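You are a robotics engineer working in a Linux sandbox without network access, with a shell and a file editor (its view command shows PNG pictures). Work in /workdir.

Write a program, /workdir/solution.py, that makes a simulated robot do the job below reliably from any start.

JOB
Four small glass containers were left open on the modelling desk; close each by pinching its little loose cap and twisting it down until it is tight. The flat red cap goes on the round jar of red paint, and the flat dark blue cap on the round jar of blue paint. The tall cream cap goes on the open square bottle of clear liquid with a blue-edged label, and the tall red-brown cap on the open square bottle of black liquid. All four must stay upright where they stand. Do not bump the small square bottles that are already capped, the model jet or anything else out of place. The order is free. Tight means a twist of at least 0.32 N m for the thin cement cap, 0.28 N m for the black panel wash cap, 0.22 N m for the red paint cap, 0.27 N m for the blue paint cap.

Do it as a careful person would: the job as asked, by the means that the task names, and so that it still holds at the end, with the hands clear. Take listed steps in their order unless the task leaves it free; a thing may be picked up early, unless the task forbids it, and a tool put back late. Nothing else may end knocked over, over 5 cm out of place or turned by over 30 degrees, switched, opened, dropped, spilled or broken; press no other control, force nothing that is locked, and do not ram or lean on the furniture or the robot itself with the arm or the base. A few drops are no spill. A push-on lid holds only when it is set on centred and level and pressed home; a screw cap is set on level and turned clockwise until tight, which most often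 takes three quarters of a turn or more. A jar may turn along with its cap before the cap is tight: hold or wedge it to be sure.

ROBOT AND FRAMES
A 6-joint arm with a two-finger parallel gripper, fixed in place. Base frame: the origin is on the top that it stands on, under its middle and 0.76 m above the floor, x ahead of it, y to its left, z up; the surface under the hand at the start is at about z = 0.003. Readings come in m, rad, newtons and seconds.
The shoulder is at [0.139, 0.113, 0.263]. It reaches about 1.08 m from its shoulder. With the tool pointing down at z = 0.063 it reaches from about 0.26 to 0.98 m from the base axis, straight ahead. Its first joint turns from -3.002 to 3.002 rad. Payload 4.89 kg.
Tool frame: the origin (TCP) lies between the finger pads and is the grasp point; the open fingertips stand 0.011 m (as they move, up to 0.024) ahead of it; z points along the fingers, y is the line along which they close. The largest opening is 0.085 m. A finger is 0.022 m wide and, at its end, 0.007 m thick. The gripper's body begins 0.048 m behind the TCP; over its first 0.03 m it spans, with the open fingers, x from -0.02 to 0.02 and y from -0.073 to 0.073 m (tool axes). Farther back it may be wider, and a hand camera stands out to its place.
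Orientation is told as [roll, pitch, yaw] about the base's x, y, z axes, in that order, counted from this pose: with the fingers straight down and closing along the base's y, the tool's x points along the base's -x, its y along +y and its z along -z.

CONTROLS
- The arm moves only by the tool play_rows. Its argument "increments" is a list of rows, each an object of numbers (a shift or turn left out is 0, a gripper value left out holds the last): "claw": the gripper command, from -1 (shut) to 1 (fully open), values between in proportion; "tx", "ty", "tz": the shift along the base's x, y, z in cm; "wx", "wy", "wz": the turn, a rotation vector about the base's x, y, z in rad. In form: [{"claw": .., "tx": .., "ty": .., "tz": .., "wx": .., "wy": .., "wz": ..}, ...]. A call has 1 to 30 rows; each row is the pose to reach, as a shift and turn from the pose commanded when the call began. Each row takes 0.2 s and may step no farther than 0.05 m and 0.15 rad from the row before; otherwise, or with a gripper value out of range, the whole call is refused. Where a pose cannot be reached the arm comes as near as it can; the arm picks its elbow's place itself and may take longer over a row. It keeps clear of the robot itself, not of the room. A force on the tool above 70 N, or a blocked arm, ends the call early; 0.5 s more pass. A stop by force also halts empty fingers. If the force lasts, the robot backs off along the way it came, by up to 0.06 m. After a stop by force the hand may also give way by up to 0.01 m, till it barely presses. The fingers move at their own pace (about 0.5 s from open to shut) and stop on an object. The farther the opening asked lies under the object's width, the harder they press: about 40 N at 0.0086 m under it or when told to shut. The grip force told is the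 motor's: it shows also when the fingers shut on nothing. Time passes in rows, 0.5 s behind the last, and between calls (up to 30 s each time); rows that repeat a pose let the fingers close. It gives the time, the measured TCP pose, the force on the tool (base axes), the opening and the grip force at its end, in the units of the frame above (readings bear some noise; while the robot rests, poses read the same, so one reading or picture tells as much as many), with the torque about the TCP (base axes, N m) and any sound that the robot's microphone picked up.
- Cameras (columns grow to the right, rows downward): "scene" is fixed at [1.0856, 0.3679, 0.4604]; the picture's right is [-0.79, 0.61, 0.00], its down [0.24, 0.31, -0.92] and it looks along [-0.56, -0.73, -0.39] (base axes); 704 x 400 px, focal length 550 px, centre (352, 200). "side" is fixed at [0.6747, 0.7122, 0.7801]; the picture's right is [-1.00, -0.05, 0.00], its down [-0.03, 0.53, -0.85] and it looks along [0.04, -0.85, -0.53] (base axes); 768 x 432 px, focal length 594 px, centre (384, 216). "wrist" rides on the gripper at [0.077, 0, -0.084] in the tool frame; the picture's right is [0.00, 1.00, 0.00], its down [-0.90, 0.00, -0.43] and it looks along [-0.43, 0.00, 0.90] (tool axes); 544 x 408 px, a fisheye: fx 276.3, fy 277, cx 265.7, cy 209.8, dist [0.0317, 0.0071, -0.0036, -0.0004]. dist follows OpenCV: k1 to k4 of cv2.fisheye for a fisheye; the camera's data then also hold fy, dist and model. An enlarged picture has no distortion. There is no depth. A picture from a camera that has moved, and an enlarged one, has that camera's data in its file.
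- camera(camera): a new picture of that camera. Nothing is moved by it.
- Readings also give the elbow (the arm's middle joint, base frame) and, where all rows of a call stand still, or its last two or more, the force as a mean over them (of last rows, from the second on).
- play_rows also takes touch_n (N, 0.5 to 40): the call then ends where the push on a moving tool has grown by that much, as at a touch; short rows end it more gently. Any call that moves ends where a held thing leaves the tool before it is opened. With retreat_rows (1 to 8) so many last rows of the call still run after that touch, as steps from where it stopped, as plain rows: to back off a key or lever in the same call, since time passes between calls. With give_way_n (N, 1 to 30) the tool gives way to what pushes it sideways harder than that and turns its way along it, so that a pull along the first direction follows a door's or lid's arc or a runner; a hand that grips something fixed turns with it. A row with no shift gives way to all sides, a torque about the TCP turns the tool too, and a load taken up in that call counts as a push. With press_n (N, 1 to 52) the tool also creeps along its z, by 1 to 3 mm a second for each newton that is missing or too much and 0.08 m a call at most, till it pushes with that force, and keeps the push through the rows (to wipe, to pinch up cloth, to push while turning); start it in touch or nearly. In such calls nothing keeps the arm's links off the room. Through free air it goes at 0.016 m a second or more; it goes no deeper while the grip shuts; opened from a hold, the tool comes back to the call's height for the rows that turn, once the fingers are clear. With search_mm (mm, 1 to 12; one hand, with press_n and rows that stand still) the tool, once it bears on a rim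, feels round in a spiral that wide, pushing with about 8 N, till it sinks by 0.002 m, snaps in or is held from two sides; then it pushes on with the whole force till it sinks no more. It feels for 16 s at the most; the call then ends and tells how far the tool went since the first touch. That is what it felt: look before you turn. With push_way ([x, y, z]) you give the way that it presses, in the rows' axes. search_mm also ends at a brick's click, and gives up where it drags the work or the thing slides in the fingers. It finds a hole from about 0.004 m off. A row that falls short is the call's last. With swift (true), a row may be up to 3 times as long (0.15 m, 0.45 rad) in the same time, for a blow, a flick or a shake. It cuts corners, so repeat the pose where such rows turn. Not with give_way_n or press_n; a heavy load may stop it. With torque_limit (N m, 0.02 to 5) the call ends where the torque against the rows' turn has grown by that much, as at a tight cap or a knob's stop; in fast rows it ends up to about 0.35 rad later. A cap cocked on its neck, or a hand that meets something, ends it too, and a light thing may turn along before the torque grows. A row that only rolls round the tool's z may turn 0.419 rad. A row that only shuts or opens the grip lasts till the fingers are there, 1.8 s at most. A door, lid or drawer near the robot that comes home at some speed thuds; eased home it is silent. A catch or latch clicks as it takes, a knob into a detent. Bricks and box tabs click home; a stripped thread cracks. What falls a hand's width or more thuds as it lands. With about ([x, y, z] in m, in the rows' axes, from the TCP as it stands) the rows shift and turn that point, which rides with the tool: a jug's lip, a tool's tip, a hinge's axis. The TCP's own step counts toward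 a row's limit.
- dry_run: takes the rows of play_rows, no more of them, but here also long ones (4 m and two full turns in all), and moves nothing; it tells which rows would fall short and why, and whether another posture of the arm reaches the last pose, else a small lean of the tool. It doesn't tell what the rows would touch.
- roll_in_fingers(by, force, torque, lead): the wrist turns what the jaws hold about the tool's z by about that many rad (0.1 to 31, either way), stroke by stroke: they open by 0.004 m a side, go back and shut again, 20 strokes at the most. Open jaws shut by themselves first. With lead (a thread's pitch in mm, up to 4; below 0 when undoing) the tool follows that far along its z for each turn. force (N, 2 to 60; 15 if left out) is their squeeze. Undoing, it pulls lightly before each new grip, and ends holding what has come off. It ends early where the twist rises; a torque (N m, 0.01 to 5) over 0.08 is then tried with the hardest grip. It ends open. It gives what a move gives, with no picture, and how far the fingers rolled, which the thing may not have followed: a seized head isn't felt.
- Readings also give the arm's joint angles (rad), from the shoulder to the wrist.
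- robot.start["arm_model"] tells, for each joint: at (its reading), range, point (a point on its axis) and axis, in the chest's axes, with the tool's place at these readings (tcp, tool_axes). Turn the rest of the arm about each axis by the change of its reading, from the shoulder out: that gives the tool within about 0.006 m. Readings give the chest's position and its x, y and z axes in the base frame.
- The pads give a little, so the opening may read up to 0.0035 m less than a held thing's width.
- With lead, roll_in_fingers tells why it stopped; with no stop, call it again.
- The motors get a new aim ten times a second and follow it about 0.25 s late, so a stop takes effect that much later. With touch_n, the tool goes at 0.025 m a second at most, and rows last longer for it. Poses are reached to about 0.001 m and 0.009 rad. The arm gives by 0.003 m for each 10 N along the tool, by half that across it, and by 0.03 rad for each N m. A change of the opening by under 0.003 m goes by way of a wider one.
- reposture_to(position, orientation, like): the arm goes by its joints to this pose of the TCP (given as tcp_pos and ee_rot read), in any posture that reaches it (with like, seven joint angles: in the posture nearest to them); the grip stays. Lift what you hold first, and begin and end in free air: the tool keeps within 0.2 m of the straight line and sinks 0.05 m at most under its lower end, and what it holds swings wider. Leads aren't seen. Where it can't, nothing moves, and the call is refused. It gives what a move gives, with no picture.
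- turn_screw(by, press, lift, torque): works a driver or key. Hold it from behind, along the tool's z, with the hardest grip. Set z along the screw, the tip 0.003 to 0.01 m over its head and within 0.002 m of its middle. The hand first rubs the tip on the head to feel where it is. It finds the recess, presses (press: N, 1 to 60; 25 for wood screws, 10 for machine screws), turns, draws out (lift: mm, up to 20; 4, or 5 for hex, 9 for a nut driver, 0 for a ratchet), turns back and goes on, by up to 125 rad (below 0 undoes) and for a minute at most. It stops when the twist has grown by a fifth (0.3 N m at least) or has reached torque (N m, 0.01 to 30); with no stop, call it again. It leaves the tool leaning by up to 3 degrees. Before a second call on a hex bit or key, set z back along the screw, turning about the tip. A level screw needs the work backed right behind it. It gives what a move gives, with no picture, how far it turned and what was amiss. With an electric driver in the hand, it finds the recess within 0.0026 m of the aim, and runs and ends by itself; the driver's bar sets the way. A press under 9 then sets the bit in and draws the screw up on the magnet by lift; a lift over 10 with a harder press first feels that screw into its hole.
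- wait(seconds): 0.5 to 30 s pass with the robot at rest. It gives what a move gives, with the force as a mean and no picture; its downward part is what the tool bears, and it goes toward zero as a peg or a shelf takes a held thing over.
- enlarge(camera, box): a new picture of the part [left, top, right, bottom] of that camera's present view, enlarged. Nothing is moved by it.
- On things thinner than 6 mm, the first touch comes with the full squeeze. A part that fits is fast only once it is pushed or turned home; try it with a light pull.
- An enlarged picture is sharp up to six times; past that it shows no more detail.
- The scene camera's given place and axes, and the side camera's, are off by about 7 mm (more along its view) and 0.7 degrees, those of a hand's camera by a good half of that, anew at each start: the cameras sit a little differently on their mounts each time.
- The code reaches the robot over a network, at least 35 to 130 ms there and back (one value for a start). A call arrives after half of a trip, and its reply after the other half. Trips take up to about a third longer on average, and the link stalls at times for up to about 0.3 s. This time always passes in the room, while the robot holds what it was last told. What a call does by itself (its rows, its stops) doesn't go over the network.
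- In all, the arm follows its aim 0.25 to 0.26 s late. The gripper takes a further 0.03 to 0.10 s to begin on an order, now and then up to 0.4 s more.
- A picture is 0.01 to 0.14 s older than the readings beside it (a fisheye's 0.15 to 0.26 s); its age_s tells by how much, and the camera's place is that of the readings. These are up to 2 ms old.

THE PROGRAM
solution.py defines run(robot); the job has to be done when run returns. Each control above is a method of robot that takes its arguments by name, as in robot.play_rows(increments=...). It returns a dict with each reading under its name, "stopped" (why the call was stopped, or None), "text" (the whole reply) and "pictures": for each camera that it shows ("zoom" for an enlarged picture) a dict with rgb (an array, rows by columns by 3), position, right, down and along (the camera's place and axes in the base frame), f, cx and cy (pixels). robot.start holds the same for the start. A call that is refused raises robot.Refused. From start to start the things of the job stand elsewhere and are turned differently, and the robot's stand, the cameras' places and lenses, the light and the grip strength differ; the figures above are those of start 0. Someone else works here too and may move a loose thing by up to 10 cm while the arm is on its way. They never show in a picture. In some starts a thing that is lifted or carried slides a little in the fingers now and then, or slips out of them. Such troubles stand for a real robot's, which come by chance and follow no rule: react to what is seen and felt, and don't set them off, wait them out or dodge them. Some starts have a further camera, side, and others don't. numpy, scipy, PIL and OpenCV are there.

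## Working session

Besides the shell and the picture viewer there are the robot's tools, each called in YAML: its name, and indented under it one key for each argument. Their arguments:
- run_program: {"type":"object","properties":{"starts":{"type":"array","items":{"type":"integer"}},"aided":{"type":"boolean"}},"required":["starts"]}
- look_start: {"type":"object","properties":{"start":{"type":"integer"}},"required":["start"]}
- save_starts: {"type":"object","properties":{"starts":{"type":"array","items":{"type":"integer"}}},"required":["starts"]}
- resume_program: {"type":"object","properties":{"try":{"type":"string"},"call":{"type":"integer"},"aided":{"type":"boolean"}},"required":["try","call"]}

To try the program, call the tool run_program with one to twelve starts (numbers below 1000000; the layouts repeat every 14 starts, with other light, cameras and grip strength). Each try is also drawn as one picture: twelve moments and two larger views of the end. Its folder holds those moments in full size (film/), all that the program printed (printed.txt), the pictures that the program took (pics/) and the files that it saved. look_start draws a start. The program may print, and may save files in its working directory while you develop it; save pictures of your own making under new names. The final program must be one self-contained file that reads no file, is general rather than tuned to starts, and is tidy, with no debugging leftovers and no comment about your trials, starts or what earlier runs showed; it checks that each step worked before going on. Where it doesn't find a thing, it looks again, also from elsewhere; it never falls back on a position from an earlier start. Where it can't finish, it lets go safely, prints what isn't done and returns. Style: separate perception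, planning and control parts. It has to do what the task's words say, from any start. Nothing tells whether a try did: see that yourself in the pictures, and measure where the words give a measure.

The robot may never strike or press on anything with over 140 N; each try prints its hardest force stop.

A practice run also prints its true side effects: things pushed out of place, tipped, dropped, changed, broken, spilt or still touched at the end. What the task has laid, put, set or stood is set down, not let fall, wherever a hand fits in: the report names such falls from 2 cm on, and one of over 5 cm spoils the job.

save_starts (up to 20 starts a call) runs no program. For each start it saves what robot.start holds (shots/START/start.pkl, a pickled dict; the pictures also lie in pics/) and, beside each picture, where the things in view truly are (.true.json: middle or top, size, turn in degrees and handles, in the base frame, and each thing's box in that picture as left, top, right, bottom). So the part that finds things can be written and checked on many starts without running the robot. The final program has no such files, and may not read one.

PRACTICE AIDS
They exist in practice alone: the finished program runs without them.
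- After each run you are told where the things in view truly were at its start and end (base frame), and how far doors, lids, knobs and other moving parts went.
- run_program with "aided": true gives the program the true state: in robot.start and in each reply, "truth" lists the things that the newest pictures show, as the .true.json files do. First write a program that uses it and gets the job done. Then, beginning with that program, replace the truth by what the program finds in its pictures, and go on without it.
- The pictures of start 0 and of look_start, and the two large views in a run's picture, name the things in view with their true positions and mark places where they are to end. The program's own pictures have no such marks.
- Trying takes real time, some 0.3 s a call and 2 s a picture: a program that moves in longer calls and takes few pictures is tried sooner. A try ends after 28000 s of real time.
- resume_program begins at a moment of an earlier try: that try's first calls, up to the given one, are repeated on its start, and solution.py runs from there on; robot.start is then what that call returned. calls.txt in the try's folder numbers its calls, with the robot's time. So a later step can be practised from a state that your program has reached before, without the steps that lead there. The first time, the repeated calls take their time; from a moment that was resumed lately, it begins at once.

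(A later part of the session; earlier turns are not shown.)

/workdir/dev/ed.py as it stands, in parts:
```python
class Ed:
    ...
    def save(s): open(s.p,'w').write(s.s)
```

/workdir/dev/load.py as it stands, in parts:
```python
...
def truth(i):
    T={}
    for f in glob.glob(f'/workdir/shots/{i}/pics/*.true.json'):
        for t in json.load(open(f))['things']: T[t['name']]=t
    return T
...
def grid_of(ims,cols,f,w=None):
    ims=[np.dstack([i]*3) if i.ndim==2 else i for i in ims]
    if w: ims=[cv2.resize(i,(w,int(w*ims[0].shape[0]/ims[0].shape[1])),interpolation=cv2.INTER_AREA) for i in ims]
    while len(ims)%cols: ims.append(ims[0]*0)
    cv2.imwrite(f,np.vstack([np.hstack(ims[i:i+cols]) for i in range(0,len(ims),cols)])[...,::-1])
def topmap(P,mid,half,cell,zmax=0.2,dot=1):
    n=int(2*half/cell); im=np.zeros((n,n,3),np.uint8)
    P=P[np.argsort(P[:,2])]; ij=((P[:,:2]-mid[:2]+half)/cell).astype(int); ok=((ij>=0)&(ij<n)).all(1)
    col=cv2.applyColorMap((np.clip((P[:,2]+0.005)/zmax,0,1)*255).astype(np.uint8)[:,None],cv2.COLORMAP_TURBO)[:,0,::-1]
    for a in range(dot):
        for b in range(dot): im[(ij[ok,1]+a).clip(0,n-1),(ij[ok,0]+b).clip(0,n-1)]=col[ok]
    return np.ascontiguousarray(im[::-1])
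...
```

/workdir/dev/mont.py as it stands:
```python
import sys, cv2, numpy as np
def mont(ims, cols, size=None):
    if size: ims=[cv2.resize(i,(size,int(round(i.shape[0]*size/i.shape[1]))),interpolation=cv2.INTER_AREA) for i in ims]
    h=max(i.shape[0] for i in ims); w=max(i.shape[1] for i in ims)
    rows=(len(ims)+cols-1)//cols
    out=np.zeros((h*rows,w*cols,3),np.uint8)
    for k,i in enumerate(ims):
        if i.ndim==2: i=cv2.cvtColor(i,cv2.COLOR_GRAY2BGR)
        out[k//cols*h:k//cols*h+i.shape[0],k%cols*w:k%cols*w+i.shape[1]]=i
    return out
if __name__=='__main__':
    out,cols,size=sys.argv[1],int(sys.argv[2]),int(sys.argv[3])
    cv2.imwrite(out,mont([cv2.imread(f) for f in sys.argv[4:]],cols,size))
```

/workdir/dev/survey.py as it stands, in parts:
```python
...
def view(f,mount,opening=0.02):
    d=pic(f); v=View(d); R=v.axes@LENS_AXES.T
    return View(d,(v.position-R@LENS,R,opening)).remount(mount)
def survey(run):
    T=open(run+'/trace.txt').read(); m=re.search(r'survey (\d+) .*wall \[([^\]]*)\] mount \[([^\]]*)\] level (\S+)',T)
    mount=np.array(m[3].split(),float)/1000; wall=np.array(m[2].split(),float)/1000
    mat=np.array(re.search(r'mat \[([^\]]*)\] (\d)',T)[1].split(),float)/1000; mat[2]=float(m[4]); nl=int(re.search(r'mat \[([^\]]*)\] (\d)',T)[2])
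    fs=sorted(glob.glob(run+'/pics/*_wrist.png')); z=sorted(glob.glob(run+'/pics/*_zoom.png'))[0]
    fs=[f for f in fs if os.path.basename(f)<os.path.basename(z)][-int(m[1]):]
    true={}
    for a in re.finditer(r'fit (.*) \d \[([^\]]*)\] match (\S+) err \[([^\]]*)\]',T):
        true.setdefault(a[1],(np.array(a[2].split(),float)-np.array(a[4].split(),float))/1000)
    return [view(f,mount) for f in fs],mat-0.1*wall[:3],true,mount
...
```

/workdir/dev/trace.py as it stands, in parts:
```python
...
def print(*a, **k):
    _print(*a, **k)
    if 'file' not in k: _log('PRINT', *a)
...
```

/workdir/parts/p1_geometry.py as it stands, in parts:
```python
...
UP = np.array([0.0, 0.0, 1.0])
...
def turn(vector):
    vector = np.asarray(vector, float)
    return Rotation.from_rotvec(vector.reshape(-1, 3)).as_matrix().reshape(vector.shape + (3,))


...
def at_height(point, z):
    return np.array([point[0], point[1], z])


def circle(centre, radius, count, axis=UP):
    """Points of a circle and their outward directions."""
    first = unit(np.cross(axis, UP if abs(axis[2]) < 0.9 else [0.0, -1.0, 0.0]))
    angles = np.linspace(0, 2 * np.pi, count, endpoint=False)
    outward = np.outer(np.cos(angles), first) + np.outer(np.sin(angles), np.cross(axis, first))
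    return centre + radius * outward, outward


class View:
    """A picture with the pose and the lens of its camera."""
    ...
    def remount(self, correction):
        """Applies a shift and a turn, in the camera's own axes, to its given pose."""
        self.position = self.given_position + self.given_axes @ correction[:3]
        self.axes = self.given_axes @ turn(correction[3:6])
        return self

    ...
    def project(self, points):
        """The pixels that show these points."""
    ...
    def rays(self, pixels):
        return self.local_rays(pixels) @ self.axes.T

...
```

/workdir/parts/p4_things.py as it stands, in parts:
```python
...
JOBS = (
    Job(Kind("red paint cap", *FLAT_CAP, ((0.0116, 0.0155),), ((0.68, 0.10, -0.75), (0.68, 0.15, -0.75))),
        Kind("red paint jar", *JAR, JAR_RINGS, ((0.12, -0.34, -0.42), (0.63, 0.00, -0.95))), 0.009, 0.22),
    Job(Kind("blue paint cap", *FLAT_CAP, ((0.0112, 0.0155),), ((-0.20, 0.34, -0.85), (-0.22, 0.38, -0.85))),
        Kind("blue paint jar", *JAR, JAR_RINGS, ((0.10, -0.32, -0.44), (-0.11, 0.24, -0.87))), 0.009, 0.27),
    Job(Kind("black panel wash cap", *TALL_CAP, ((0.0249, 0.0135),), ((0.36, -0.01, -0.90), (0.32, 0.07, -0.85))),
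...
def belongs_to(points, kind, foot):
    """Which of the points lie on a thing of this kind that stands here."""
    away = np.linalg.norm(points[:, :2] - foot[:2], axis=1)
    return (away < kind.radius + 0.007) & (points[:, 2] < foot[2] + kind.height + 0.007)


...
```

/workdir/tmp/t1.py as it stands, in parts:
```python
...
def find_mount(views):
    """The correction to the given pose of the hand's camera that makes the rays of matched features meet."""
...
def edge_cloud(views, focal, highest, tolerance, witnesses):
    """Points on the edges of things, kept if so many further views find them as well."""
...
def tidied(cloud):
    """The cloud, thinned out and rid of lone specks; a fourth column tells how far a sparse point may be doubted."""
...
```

```bash
cd /workdir; cat > dev/t50.py <<'EOF'
from survey import *
run=sys.argv[1]; lo,hi=int(sys.argv[2]),int(sys.argv[3])
fs=sorted([f for f in glob.glob(run+'/pics/*_wrist.png') if lo<=int(os.path.basename(f).split('_')[0])<=hi])
V=[view(f,np.zeros(6)) for f in fs]
m=find_mount(V); print(len(V),(m*1000).round(1))
for v in V: v.remount(m)
raw=edge_cloud(V,220,.22,.002,2); C=tidied(raw)
tag=os.path.basename(run)
np.savez(f'/workdir/tmp/{tag}_{lo}.npz',raw=raw,C=C,m=m)
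EOF
time python dev/t50.py runs/048_start130 15 83; cat > dev/t51.py <<'EOF'
from survey import *
d=np.load('/workdir/tmp/048_start130_15.npz'); C=d['C']; raw=d['raw']; m=d['m']
mid=np.array([0.76,-0.35,0])
a=topmap(C[:,:3],mid,0.1,0.0003,0.1,4); b=topmap(raw,mid,0.1,0.0003,0.1,2)
for im in (a,b):
    c=((np.array([0.757,-0.365])-mid[:2]+0.1)/0.0003).astype(int); cv2.circle(im,(c[0],len(im)-c[1]),int(.016/.0003),(255,255,255),1)
grid_of([a,b],2,'/workdir/tmp/a.png')
ims=[]
for n in (553,555,557,560,563,582):
    v=view(f'/workdir/runs/048_start130/pics/{n}_zoom.png',m,0.031); im=v.rgb.copy()
    P=C[(np.linalg.norm(C[:,:2]-mid[:2],axis=1)<0.1)&(C[:,2]>0.05)]
    for p,q in zip(v.project(P[:,:3]),P): cv2.circle(im,tuple(int(x) for x in p),1,(255,0,0) if q[3]>0.003 else (0,255,0),-1)
    ims.append(cv2.resize(im,(500,500)))
    R=v.given_axes@LENS_AXES.T; print(n,(v.given_position-R@LENS).round(4),R[:,2].round(3),np.degrees(np.arctan2(-R[1,0],-R[0,0])).round())
grid_of(ims,3,'/workdir/tmp/b.png')
EOF
python dev/t51.py
```

```text
28 [ 0.3  0.8  0.2  0.2 -4.   9. ]
553 [ 0.713  -0.3819  0.1435] [ 0.003  0.002 -1.   ] -161.0
555 [ 0.7825 -0.3956  0.144 ] [ 0.002  0.004 -1.   ] -41.0
557 [ 0.7593 -0.3276  0.1438] [ 0.003  0.005 -1.   ] 80.0
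560 [ 0.754  -0.3842  0.143 ] [-0.023  0.135 -0.991] 100.0
563 [ 0.7523 -0.3744  0.0911] [-0.019  0.143 -0.99 ] 100.0
582 [ 0.7589 -0.3288  0.1694] [-0.001 -0.003 -1.   ] 79.0
real	0m48.262s
user	0m50.718s
sys	0m6.490s
```

View /workdir/tmp/a.png

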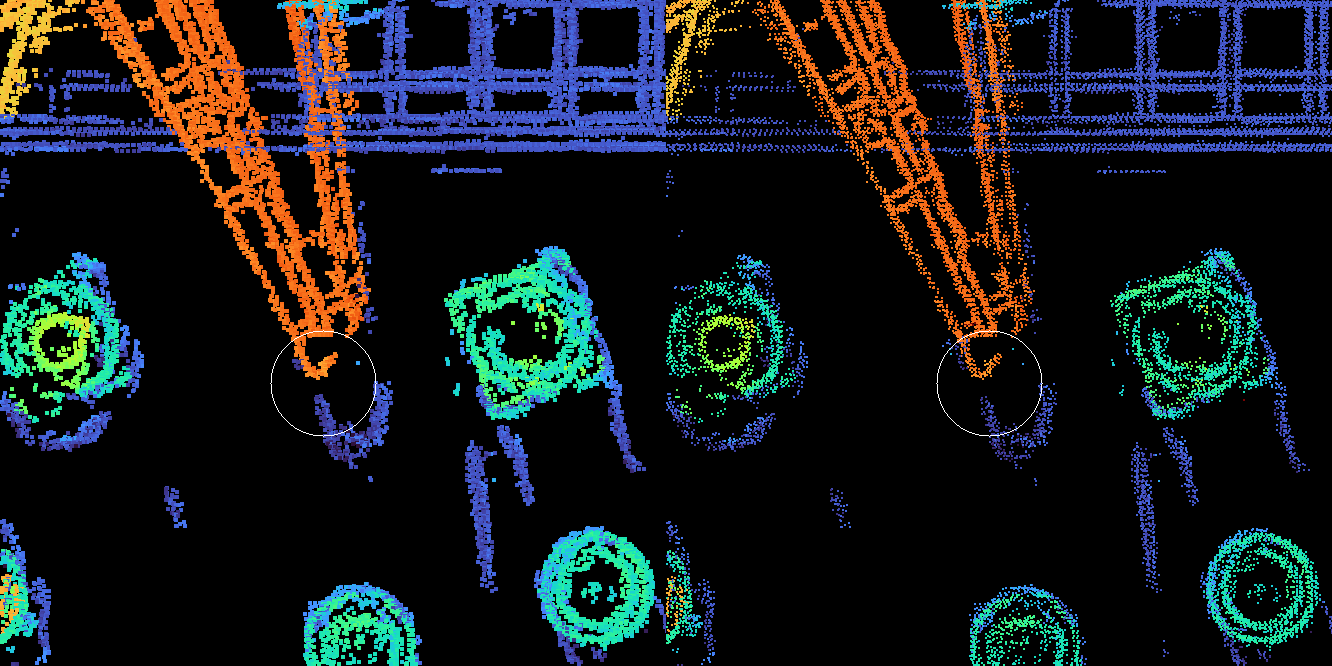

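View /workdir/tmp/b.png

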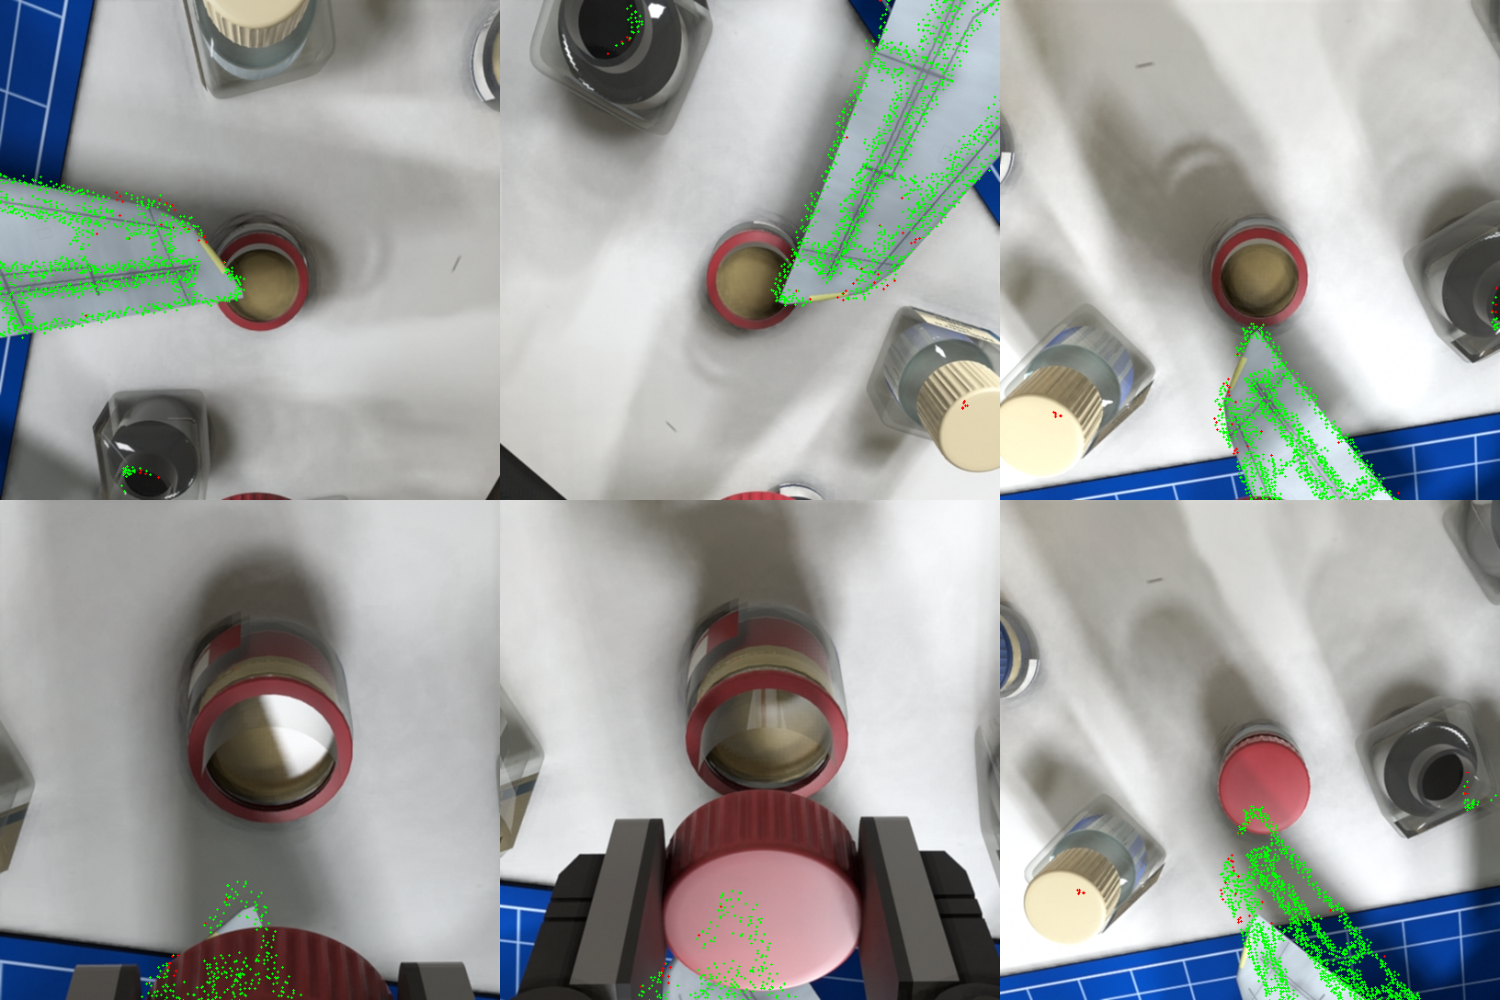

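```bash
cd /workdir; for d in runs/0{29,37,40,43,48}_*; do echo -n "$(basename $d):$(ls $d/cloud.npy 2>/dev/null | wc -l):$(ls $d/pics 2>/dev/null| grep -c png) "; done; echo; cat dev/trace.py | head -60; cat dev/t42.py; python -c "
import sys; sys.path.insert(0,'dev')
from load import *
T=truth(0); print({k:v for k,v in T.items() if 'paint' in k or 'cement' in k})" | cut -c1-1800
```

```text
029_start100:1:0 029_start101:1:0 029_start102:0:0 029_start103:1:0 029_start104:1:0 029_start105:1:0 029_start106:1:0 037_start107:1:117 037_start108:1:118 037_start109:1:114 037_start110:1:115 037_start111:1:115 037_start112:1:0 037_start113:1:126 040_start112:1:119 040_start114:1:119 040_start115:1:118 040_start116:1:124 040_start117:1:115 040_start118:1:118 040_start119:1:117 040_start120:1:117 043_start121:0:136 043_start122:0:120 043_start123:0:116 043_start124:0:118 043_start125:0:112 043_start126:0:122 043_start127:0:124 048_start128:0:119 048_start129:0:114 048_start130:0:195 048_start131:0:120 048_start132:0:118 048_start133:0:115 048_start134:0:116 


# ---- dev tracing ----
import time as _time, inspect as _inspect, pickle as _pickle
np.set_printoptions(precision=1, suppress=True, linewidth=200)
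_T = {}
_state = {'t': 0, 'n': 0}
class _Spy:
    def __init__(s, r): s.r = r; s.start = r.start; s.Refused = r.Refused
    def __getattr__(s, n):
        def call(**k):
            rep = getattr(s.r, n)(**k); _state['n'] += 1; _state['t'] = rep.get('time', _state['t']); _state['rep'] = rep
            for t in rep.get('truth', []) or []:
                o = _T.get(t['name'])
                if o and np.linalg.norm(np.subtract(o['centre'], t['centre'])) > 0.006 and t['name'] in [j.container.name for j in JOBS]: _log('TRUE MOVE', t['name'], o['centre'], t['centre'])
                if o and 'lamp' in t['name'] and np.linalg.norm(np.subtract(o['centre'], t['centre'])) > 0.0005: _log('LAMP MOVE', t['name'], o['centre'], t['centre'], rep.get('tcp_pos'))
                _T[t['name']] = t
            for l in rep['text'].split('\n'):
                if 'hardest press' in l and l != _state.get('hard'): _state['hard'] = l; _log('HARD', l[:120], rep.get('tcp_pos'))
                if 'sound' in l or 'heard' in l or 'micro' in l: _log('SOUND', l)
            return rep
        return call
def _log(*a):
    with open('trace.txt', 'a') as f: print('[%d %.0f]' % (_state['n'], _state['t']), *a, file=f)
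def _err(kind, foot):
    t = _T.get(kind.name)
    return None if t is None or foot is None else (foot - at_height(t['centre'], t['foot_top_z'][0])) * 1000
def _wrap(cls, name, after):
    f = getattr(cls, name) if cls else globals()[name]
    def g(*a, **k):
        r = f(*a, **k)
        try: after(r, *a)
        except Exception as e: _log('HOOK ERROR', name, repr(e))
        return r
    if cls: setattr(cls, name, g)
    else: globals()[name] = g
_st = lambda s: s and 'yaw %.0f pitch %.0f bank %.0f sweep %.0f hold %s cost %.2f' % (*np.degrees([s.yaw, s.grip.pitch, s.grip.bank, s.sweep]), s.grip.hold * 1000, s.cost)
def _caller():
    return [f.function for f in _inspect.stack(0)[2:7] if f.function not in ('g', '<lambda>', '_ramp', '_play', '_after_play')][:2]
def _after_play(r, s, *a):
    w = _caller()
    if r or w[0] in ('press', 'twist', 'feel_for_hole', 'set_opening'):
        _log('   ', w[0], 'p', s.position * 1000, 'roll %.0f' % np.degrees(s.posture()[5]), 'F', s.force, 'w', s.width, (r or '')[:50])
    if w[0] == 'feel_for_hole': _log(_state['rep']['text'][:300])
_wrap(Arm, '_play', _after_play)
_plan_route = plan_route
def plan_route(ob, a, b):
    r = _plan_route(ob, a, b)
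    try:
        if r is None: _log('NO ROUTE', a * 1000, b * 1000)
        else:
            P = along_route(r, 100)[0]; room = ob.of_posture(P); k = room.argmin()
            c, rad, _ = ob.linkage.balls(*ob.linkage.pose(P)); d = ob.lamp.query(c)[0] - rad; i, j = np.unravel_index(d.argmin(), d.shape)
            if room[k] < 0.015 or _state.get('all'): _log('route', len(r), 'room %.1f at %d/%d' % (room[k] * 1000, k, len(P)), 'lamp %.1f ball %d at %d' % (d.min() * 1000, j, i), (r * 1000).round().astype(int).tolist())
    except Exception as e: _log('HOOK ERROR route', repr(e))
    return r
_wrap(None, 'find_lamp', lambda r, v, *a: _log('find_lamp', len(v), None if r is None else r * 1000))
_wrap(Scout, '_view_lamp', lambda r, s: _log('lamp', s.lamp * 1000, 'mat', s.mat * 1000, len(r)))
def _after_survey(r, s):
    _log('survey', len(s.views), 'lamp', s.lamp * 1000, 'wall', s.wall * 1000, 'mount', s.eye.correction * 1000, 'level', s.mat[2], len(s.cloud)); np.save('cloud.npy', s.cloud.astype(np.float32))
import sys; sys.path.insert(0,'/workdir/dev')
from load import *
K=[k for j in JOBS for k in (j.cap,j.container)]
P=np.load('runs/040_start114/cloud.npy').astype(float)
F=dict(zip(K,np.array([[800,-39.6,5.8],[782.3,-383.5,3.4],[850.2,-219.4,4.9],[890.3,-329.5,3.2],[870.7,-119.7,5.2],[735.4,-449.3,3.2],[711.4,-518.6,0.9],[831.3,-458.4,4.2]])/1000))
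for k,f in F.items(): P=P[~belongs_to(P,k,f)]
O=Obstacles(Linkage(start_of(2)),np.array([0.393,-0.191,-0.006]),np.array([0.006,1,0,0.573]),P[P[:,2]>0.012])
j=JOBS[int(sys.argv[1])]
seen=[]
for i in range(13):
    if i==4: continue
    T=truth(i)
    seen+=[T[q.container.name]['centre'][:2] for q in JOBS if q.container.radius==j.container.radius and q.container.name in T]
seen=np.array(seen)
xs=np.arange(0.56,0.93,0.02)
print(j.container.name,'   x .56 -> .92;  # occupied, . ok, t no turn, k no pick, p no press, * a layout has one near')
for y in np.arange(-0.31,-0.50,-0.02):
    line=''
    for x in xs:
        f=np.array([x,y,0.003]); d=np.linalg.norm(P[:,:2]-f[:2],axis=1)
        star='*' if (np.abs(seen-f[:2]).max(1)<=0.0101).any() else ' '
        if ((d<j.container.radius+0.004)&(P[:,2]>0.015)&(P[:,3]<0.003)).sum()>15: line+=' #'+star; continue
        ts=turning_stances(O,P,j,f,pinches(j.cap))
        c='t' if not any(ts) else 'k' if plan_pick(O,P,F[j.cap],ts) is None else 'p' if plan_press(O,P,j.seat(f)+j.cap.height*UP) is None else '.'
        line+=' '+c+star
    print('%.2f'%y,line,flush=True)
{'thin cement': {'name': 'thin cement', 'centre': [0.811, -0.384, 0.028], 'size': [0.038, 0.037, 0.05], 'yaw': 128.0, 'tilt': 0, 'foot_top_z': [0.003, 0.053], 'box': [182, 249, 215, 286]}, 'red paint jar': {'name': 'red paint jar', 'centre': [0.694, -0.382, 0.024], 'size': [0.032, 0.032, 0.042], 'yaw': 23.0, 'tilt': 0, 'foot_top_z': [0.003, 0.045], 'box': [254, 235, 273, 262]}, 'blue paint jar': {'name': 'blue paint jar', 'centre': [0.89, -0.33, 0.024], 'size': [0.032, 0.032, 0.042], 'yaw': 180.0, 'tilt': 0, 'foot_top_z': [0.003, 0.045], 'box': [149, 285, 175, 317]}}
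```

```bash
cd /workdir; cat > dev/t50.py <<'EOF'
from survey import *
for run in sys.argv[1:]:
    num=lambda f:int(os.path.basename(f).split('_')[0])
    z=min(num(f) for f in glob.glob(run+'/pics/*_zoom.png')); sc=max(num(f) for f in glob.glob(run+'/pics/*_scene.png') if num(f)<z)
    fs=sorted([f for f in glob.glob(run+'/pics/*_wrist.png') if sc+2<num(f)<z],key=num)[-28:]
    V=[view(f,np.zeros(6)) for f in fs]
    m=find_mount(V); print(run,len(V),(m*1000).round(1),flush=True)
    for v in V: v.remount(m)
    C=tidied(edge_cloud(V,220,.22,.002,2))
    np.save(run+'/cloud.npy',C.astype(np.float32)); np.save(run+'/mount.npy',m)
EOF
(OMP_NUM_THREADS=1 python dev/t50.py runs/043_start* > tmp/o1.txt 2>&1 &  OMP_NUM_THREADS=1 python dev/t50.py runs/048_start* > tmp/o2.txt 2>&1; wait); cat tmp/o1.txt tmp/o2.txt | cut -c1-150
```

```text
runs/043_start121 28 [-0.2  2.6  2.6 -6.8 -2.   5.5]
runs/043_start122 28 [ 3.   0.9 -3.5  4.  -5.1  4.1]
runs/043_start123 28 [-3.3 -2.7 -2.7 11.   2.1 -4.6]
runs/043_start124 28 [-2.3 -2.9  3.2  5.3 -5.1 -2.5]
runs/043_start125 28 [ 4.8 -0.9  5.1 -1.5 -1.2 -3.2]
runs/043_start126 28 [ 1.9 -1.8 -1.3  0.6 -1.5 -1.4]
runs/043_start127 28 [ 2.  -0.1 -1.5  2.1  0.9  4.4]
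runs/048_start128 28 [ 4.9 -1.9 -2.  -4.2  4.4  6.4]
runs/048_start129 28 [ 0.1  2.2 -0.5  4.  -8.9 -0. ]
runs/048_start130 28 [ 0.3  0.8  0.2  0.2 -4.   9. ]
runs/048_start131 28 [ 2.4  0.2  4.5  1.3 -2.2 -8.4]
runs/048_start132 28 [-1.5 -6.2  7.5  1.3 -9.4 -0.7]
runs/048_start133 28 [ 0.1 -1.9  6.6 -6.2  0.1 -3. ]
runs/048_start134 28 [ 5.1  0.8  1.7 -4.4  6.1 -2.9]
```

```bash
cd /workdir; python dev/ends.py runs/048_start128 runs/048_start129 runs/048_start131 runs/048_start132 runs/048_start133 runs/048_start134 2>&1 | tail -3; cat dev/ends.py
```

```text
# the last scene frame of each try, cropped round the four containers
import sys,glob,cv2,json,numpy as np,re
sys.path.insert(0,'/workdir/dev')
from load import *
ims=[]
for run in sys.argv[1:]:
    n=int(run.split('start')[1]); fs=sorted(glob.glob(run+'/film/*.png'))
    f=[x for x in fs if 'end' not in x][-1]; im=cv2.imread(f)[...,::-1]
    p=json.load(open(run+'/pics/000_scene.json')); p['rgb']=cv2.imread(run+'/pics/000_scene.png'); v=View(p)
    px=v.project(desk(n,[[0.5,-0.4,0.0],[0.94,-0.33,0],[0.85,-0.48,0.09],[0.6,-0.45,0.09],[0.88,-0.2,0]]))*im.shape[1]/v.size[0]
    c=(px.min(0)+px.max(0))/2; w=max(np.ptp(px[:,0])+40,2*np.ptp(px[:,1])+20); x0,y0=int(max(c[0]-w/2,0)),int(max(c[1]-w/4,0))
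    t=cv2.resize(im[y0:y0+int(w/2),x0:x0+int(w)],(760,380),interpolation=cv2.INTER_CUBIC).copy(); cv2.putText(t,str(n),(5,25),0,0.9,(255,255,0),2); ims.append(t)
grid_of(ims,2,'/workdir/tmp/a.png')
```

View /workdir/tmp/a.png

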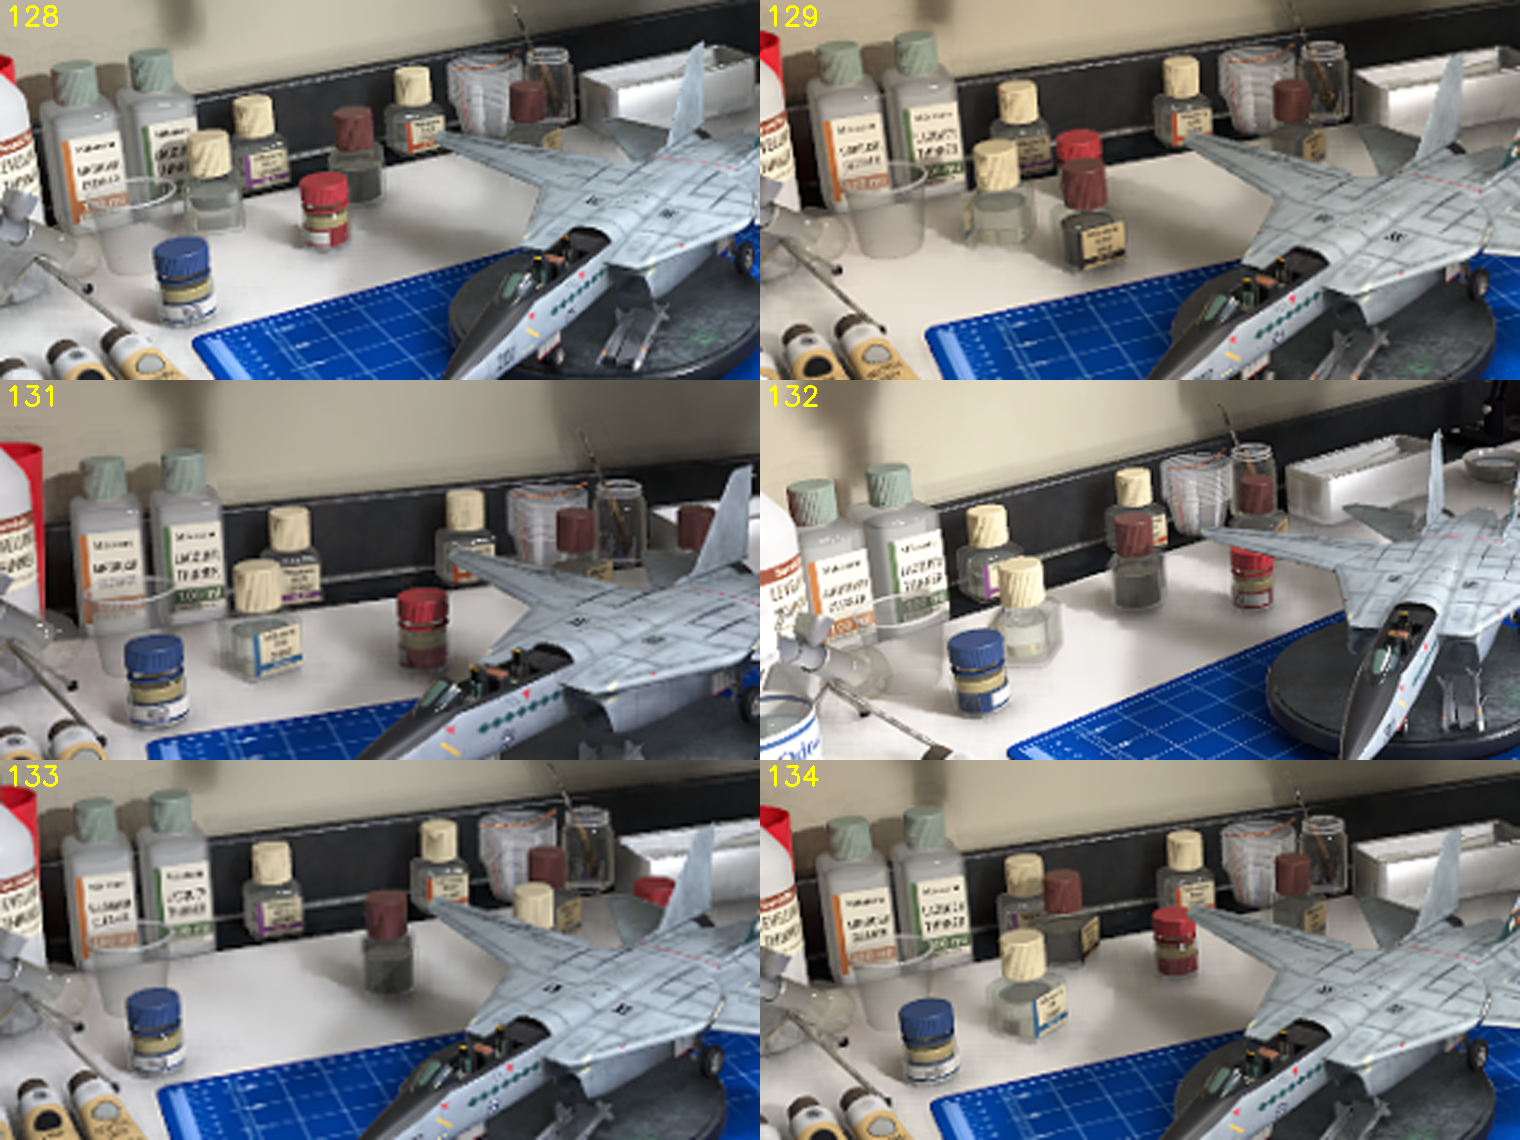

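```bash
cd /workdir; cat > dev/t52.py <<'EOF'
import sys; sys.path.insert(0,'/workdir/dev')
from load import *
K=[k for j in JOBS for k in (j.cap,j.container)]
def feet(n):
    F={}
    for i in [n%14]+list(range(1000+(n-1000)%14,1060,14)):
        for k,t in truth(i).items(): F.setdefault(k,at_height(t['centre'],t['foot_top_z'][0]))
    return F
if __name__=='__main__':
  for f in sorted(glob.glob('runs/0[2-4]*/cloud.npy')):
    n=int(f.split('start')[1].split('/')[0]); P=np.load(f).astype(float); F=feet(n)
    if P.shape[1]<4: continue
    out=[]
    for k in K:
        if k.name not in F: out.append(k.name+'?'); continue
        P=P[~belongs_to(P,k,F[k.name])]
    for j in JOBS:
        for k in (j.cap,j.container):
            if k.name not in F: continue
            ft=F[k.name]; d=np.linalg.norm(P[:,:2]-ft[:2],axis=1)-j.cap.radius
            s=(P[:,2]>ft[2]+k.height)&(d<0.004)
            if s.any():
                c=np.maximum(d[s],0)+P[s,3]; out.append('%s n%d min%.1f z%.0f..%.0f'%(k.name,s.sum(),c.min()*1000,(P[s,2].min()-ft[2]-k.height)*1000,(P[s,2].max()-ft[2]-k.height)*1000))
    print(f.split('/')[1],'; '.join(out))
EOF
python dev/t52.py | cut -c1-260
```

```text
Traceback (most recent call last):
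  File "/workdir/dev/t52.py", line 11, in <module>
    n=int(f.split('start')[1].split('/')[0]); P=np.load(f).astype(float); F=feet(n)
                                                                            ~~~~^^^
  File "/workdir/dev/t52.py", line 7, in feet
    for k,t in truth(i).items(): F.setdefault(k,at_height(t['centre'],t['foot_top_z'][0]))
                                                                      ~^^^^^^^^^^^^^^
KeyError: 'foot_top_z'
```

```bash
cd /workdir; sed -i "s/for k,t in truth(i).items(): F.setdefault/for k,t in truth(i).items():\n            if 'foot_top_z' in t: F.setdefault/" dev/t52.py; python dev/t52.py | cut -c1-260
python - <<'EOF'
import sys; sys.path.insert(0,'/workdir/dev')
from load import *
num=lambda f:int(os.path.basename(f).split('_')[0])
ims=[]
for r in ('048_start129','043_start126','043_start127'):
    fs=sorted(glob.glob(f'/workdir/runs/{r}/pics/*_zoom.png'),key=num)
    # the last close look at each job: the zoom before each long gap
    sel=[f for f in fs if json.load(open(f[:-4]+'.json'))['f']>1000]
    last={}
    for f in sel:
        d=json.load(open(f[:-4]+'.json')); im=cv2.imread(f)[...,::-1]; d['rgb']=im; v=View(d)
        ray=v.rays(v.size/2.); p=v.position+ray*(0.055-v.position[2])/ray[2]
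        k=[k for k in last if np.linalg.norm(np.subtract(k,p[:2]))<0.03]
        last[k[0] if k else tuple(p[:2])]=(num(f),im)
    for n,im in sorted(last.values(),key=lambda x:x[0])[-8:]:
        t=cv2.resize(im,(190,190)).copy(); cv2.putText(t,r[-3:]+' '+str(n),(3,15),0,0.5,(255,255,0),1); ims.append(t)
    while len(ims)%8: ims.append(ims[0]*0)
grid_of(ims,8,'/workdir/tmp/b.png')
EOF
```

```text
022_start2 blue paint cap?; black panel wash cap?; thin cement cap?
023_start0 red paint cap?; blue paint cap?; black panel wash cap?; thin cement cap?; red paint jar n2 min3.5 z25..27
023_start10 blue paint cap?; black panel wash cap?; thin cement cap?
023_start13 red paint cap?; blue paint cap?; black panel wash cap?; thin cement cap?
023_start3 red paint cap?; blue paint cap?; black panel wash cap?; thin cement cap?
023_start4 red paint cap?; blue paint cap?; black panel wash cap?; thin cement cap?
023_start5 red paint cap?; blue paint cap?; black panel wash cap?; thin cement cap?; red paint jar n48 min0.0 z25..32
023_start6 blue paint cap?; thin cement cap?
023_start8 blue paint cap?; black panel wash cap?; thin cement cap?
023_start9 red paint cap?; blue paint cap?; black panel wash cap?; thin cement cap?
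027_start43 blue paint cap?; black panel wash cap?; thin cement cap?
027_start44 blue paint cap?; black panel wash cap?; thin cement cap?
027_start46 red paint cap?; blue paint cap?; black panel wash cap?; thin cement cap?
027_start47 red paint cap?; blue paint cap?; black panel wash cap?; thin cement cap?; red paint jar n57 min0.0 z25..33
027_start48 blue paint cap?; thin cement cap?; red paint cap n2 min8.2 z7..8
027_start49 red paint cap?; blue paint cap?; black panel wash cap?; thin cement cap?
027_start51 red paint cap?; blue paint cap?; black panel wash cap?; thin cement cap?
027_start53 blue paint cap?; thin cement cap?; red paint cap n7 min2.3 z7..8
027_start54 blue paint cap?; black panel wash cap?; thin cement cap?; red paint cap n1 min7.7 z7..7
027_start55 red paint cap?; blue paint cap?; black panel wash cap?; thin cement cap?
028_start43 blue paint cap?; black panel wash cap?; thin cement cap?
028_start44 blue paint cap?; black panel wash cap?; thin cement cap?
028_start47 red paint cap?; blue paint cap?; black panel wash cap?; thin cement cap?; red paint jar n63 min0.0 z21..31
028_start49 red paint cap?; blue paint cap?; black panel wash cap?; thin cement cap?
028_start51 red paint cap?; blue paint cap?; black panel wash cap?; thin cement cap?
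028_start53 blue paint cap?; thin cement cap?
028_start54 blue paint cap?; black panel wash cap?; thin cement cap?
028_start55 red paint cap?; blue paint cap?; black panel wash cap?; thin cement cap?
029_start100 blue paint cap?; black panel wash cap?; thin cement cap?
029_start101 red paint cap?; blue paint cap?; black panel wash cap?; thin cement cap?
029_start103 red paint cap?; blue paint cap?; black panel wash cap?; thin cement cap?; red paint jar n43 min0.3 z24..31
029_start104 blue paint cap?; thin cement cap?
029_start105 red paint cap?; blue paint cap?; black panel wash cap?; thin cement cap?
029_start106 blue paint cap?; black panel wash cap?; thin cement cap?
031_start105 red paint cap?; blue paint cap?; black panel wash cap?; thin cement cap?
037_start107 red paint cap?; blue paint cap?; black panel wash cap?; thin cement cap?
037_start108 blue paint cap?; black panel wash cap?; thin cement cap?
037_start109 blue paint cap?; thin cement cap?
037_start110 blue paint cap?; black panel wash cap?; thin cement cap?
037_start111 red paint cap?; blue paint cap?; black panel wash cap?; thin cement cap?
037_start112 red paint cap?; blue paint cap?; black panel wash cap?; thin cement cap?
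037_start113 blue paint cap?; black panel wash cap?; thin cement cap?
039_start1004 blue paint cap?; black panel wash cap?; thin cement cap?
039_start1016 blue paint cap?; black panel wash cap?; thin cement cap?
040_start112 red paint cap?; blue paint cap?; black panel wash cap?; thin cement cap?
040_start114 blue paint cap?; black panel wash cap?; thin cement cap?
040_start115 red paint cap?; blue paint cap?; black panel wash cap?; thin cement cap?
040_start116 red paint cap?; blue paint cap?; black panel wash cap?; thin cement cap?
040_start117 red paint cap?; blue paint cap?; black panel wash cap?; thin cement cap?; red paint jar n48 min0.6 z24..31
040_start118 blue paint cap?; thin cement cap?
040_start119 red paint cap?; blue paint cap?; black panel wash cap?; thin cement cap?
040_start120 blue paint cap?; black panel wash cap?; thin cement cap?
043_start121 red paint cap?; blue paint cap?; black panel wash cap?; thin cement cap?
043_start122 blue paint cap?; black panel wash cap?; thin cement cap?; red paint cap n1 min5.0 z7..7
043_start123 blue paint cap?; thin cement cap?
043_start124 blue paint cap?; black panel wash cap?; thin cement cap?
043_start125 red paint cap?; blue paint cap?; black panel wash cap?; thin cement cap?
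043_start126 red paint cap?; blue paint cap?; black panel wash cap?; thin cement cap?
043_start127 blue paint cap?; black panel wash cap?; thin cement cap?
048_start128 blue paint cap?; black panel wash cap?; thin cement cap?
048_start129 red paint cap?; blue paint cap?; black panel wash cap?; thin cement cap?
048_start130 red paint cap?; blue paint cap?; black panel wash cap?; thin cement cap?
048_start131 red paint cap?; blue paint cap?; black panel wash cap?; thin cement cap?; red paint jar n37 min1.2 z24..33
048_start132 blue paint cap?; thin cement cap?
048_start133 red paint cap?; blue paint cap?; black panel wash cap?; thin cement cap?
048_start134 blue paint cap?; black panel wash cap?; thin cement cap?
```

View /workdir/tmp/b.png

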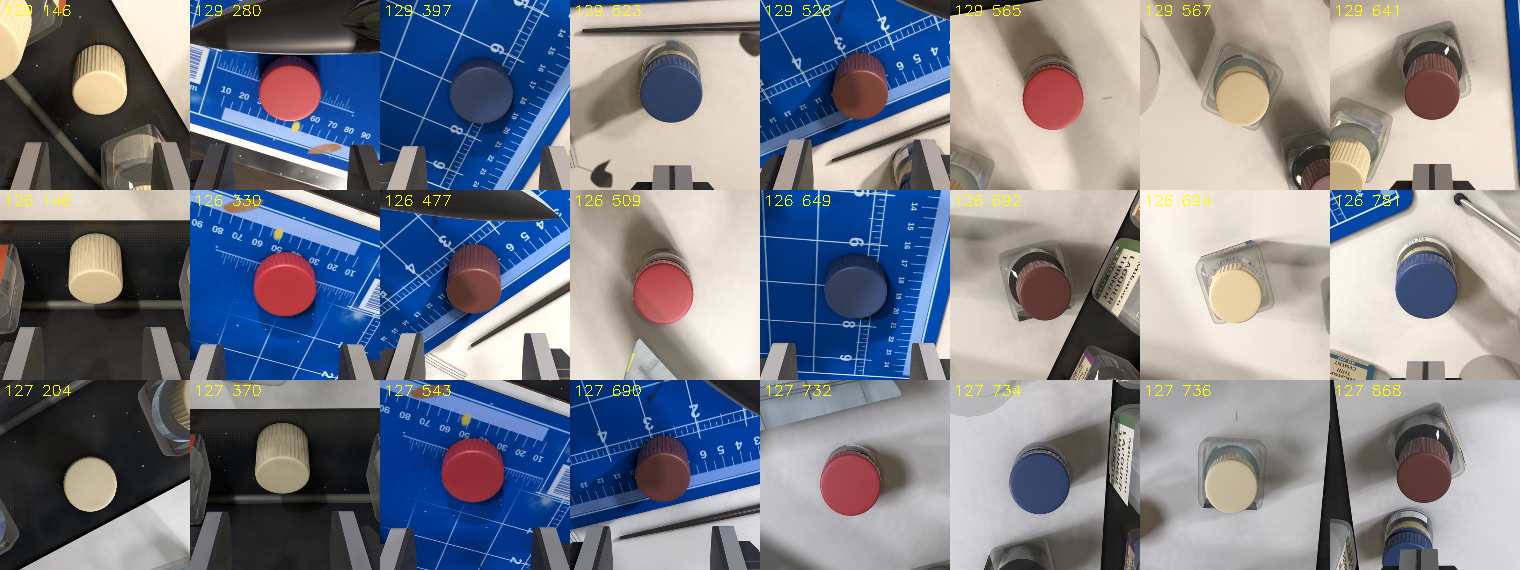

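```bash
cd /workdir; cat > dev/t53.py <<'EOF'
from t52 import *
P=np.load('runs/048_start130/cloud.npy').astype(float); F=feet(130)
for k in K:
    if k.name in F: P=P[~belongs_to(P,k,F[k.name])]
mid=np.array([0.72,-0.33,0]); half=0.27; cell=0.0004
im=topmap(P[:,:3],mid,half,cell,0.12,2)
cols=dict(zip([j.container.name for j in JOBS],[(255,60,60),(80,140,255),(160,160,160),(255,255,160)]))
for i in range(14):
    F=feet(i)
    for j in JOBS:
        f=F.get(j.container.name)
        if f is None: print('missing',i,j.container.name); continue
        if i==4: f=f-[0.05,0,0]
        if i==13: f=(f-[0.7283,0.1202,0])@turn(UP*np.pi/4)+[0.6,-0.43,0]
        c=((f[:2]-mid[:2]+half)/cell).astype(int); c=(c[0],len(im)-c[1])
        cv2.circle(im,c,int(j.cap.radius/cell),cols[j.container.name],2); cv2.putText(im,str(i),(c[0]-8,c[1]+6),0,0.6,cols[j.container.name],2)
cv2.imwrite('tmp/a.png',im[300:1250,:,::-1])
EOF
PYTHONPATH=dev python dev/t53.py
```

```text
Traceback (most recent call last):
  File "/workdir/dev/t53.py", line 1, in <module>
    from t52 import *
  File "/workdir/dev/t52.py", line 2, in <module>
    from load import *
  File "/workdir/dev/load.py", line 3, in <module>
    for _f in sorted(glob.glob('/workdir/parts/p*.py')): exec(compile(open(_f).read(),_f,'exec'))
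                                                         ~~~~^^^^^^^^^^^^^^^^^^^^^^^^^^^^^^^^^^^^
  File "/workdir/parts/p0_head.py", line 14, in <module>
    import cv2
ModuleNotFoundError: No module named 'cv2'
```

View /workdir/tmp/a.png

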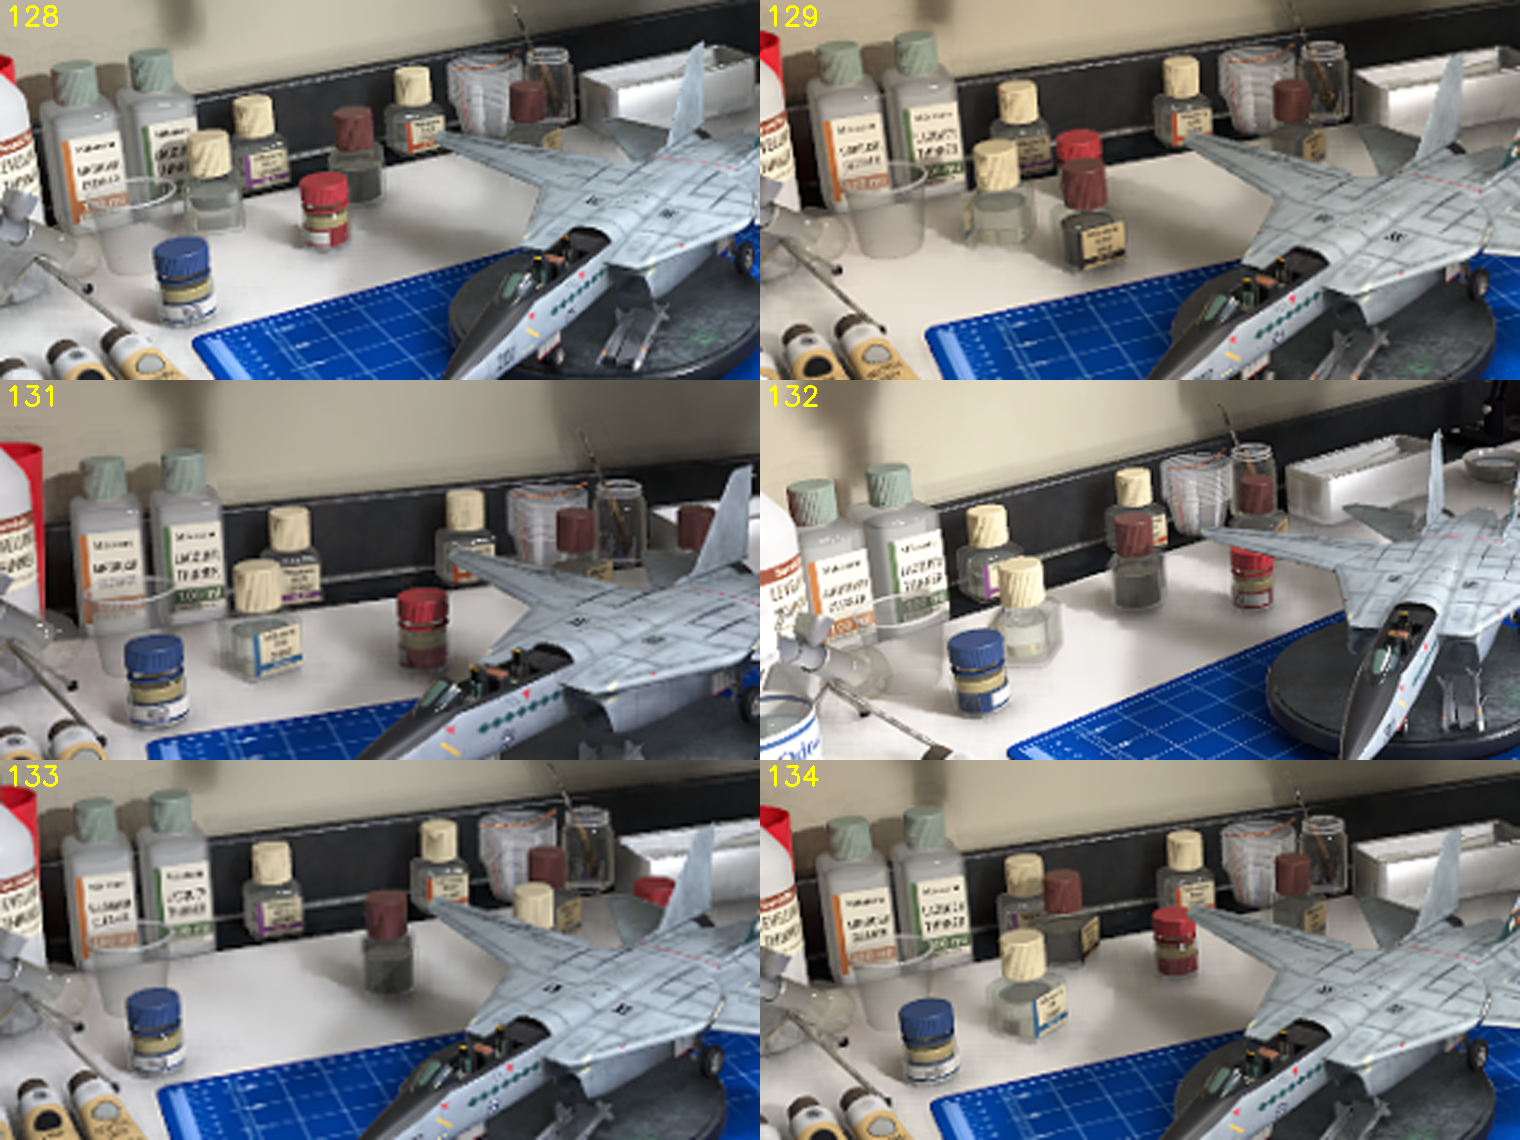

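```bash
cd /workdir; python dev/t53.py
```

```text
(no output)
```

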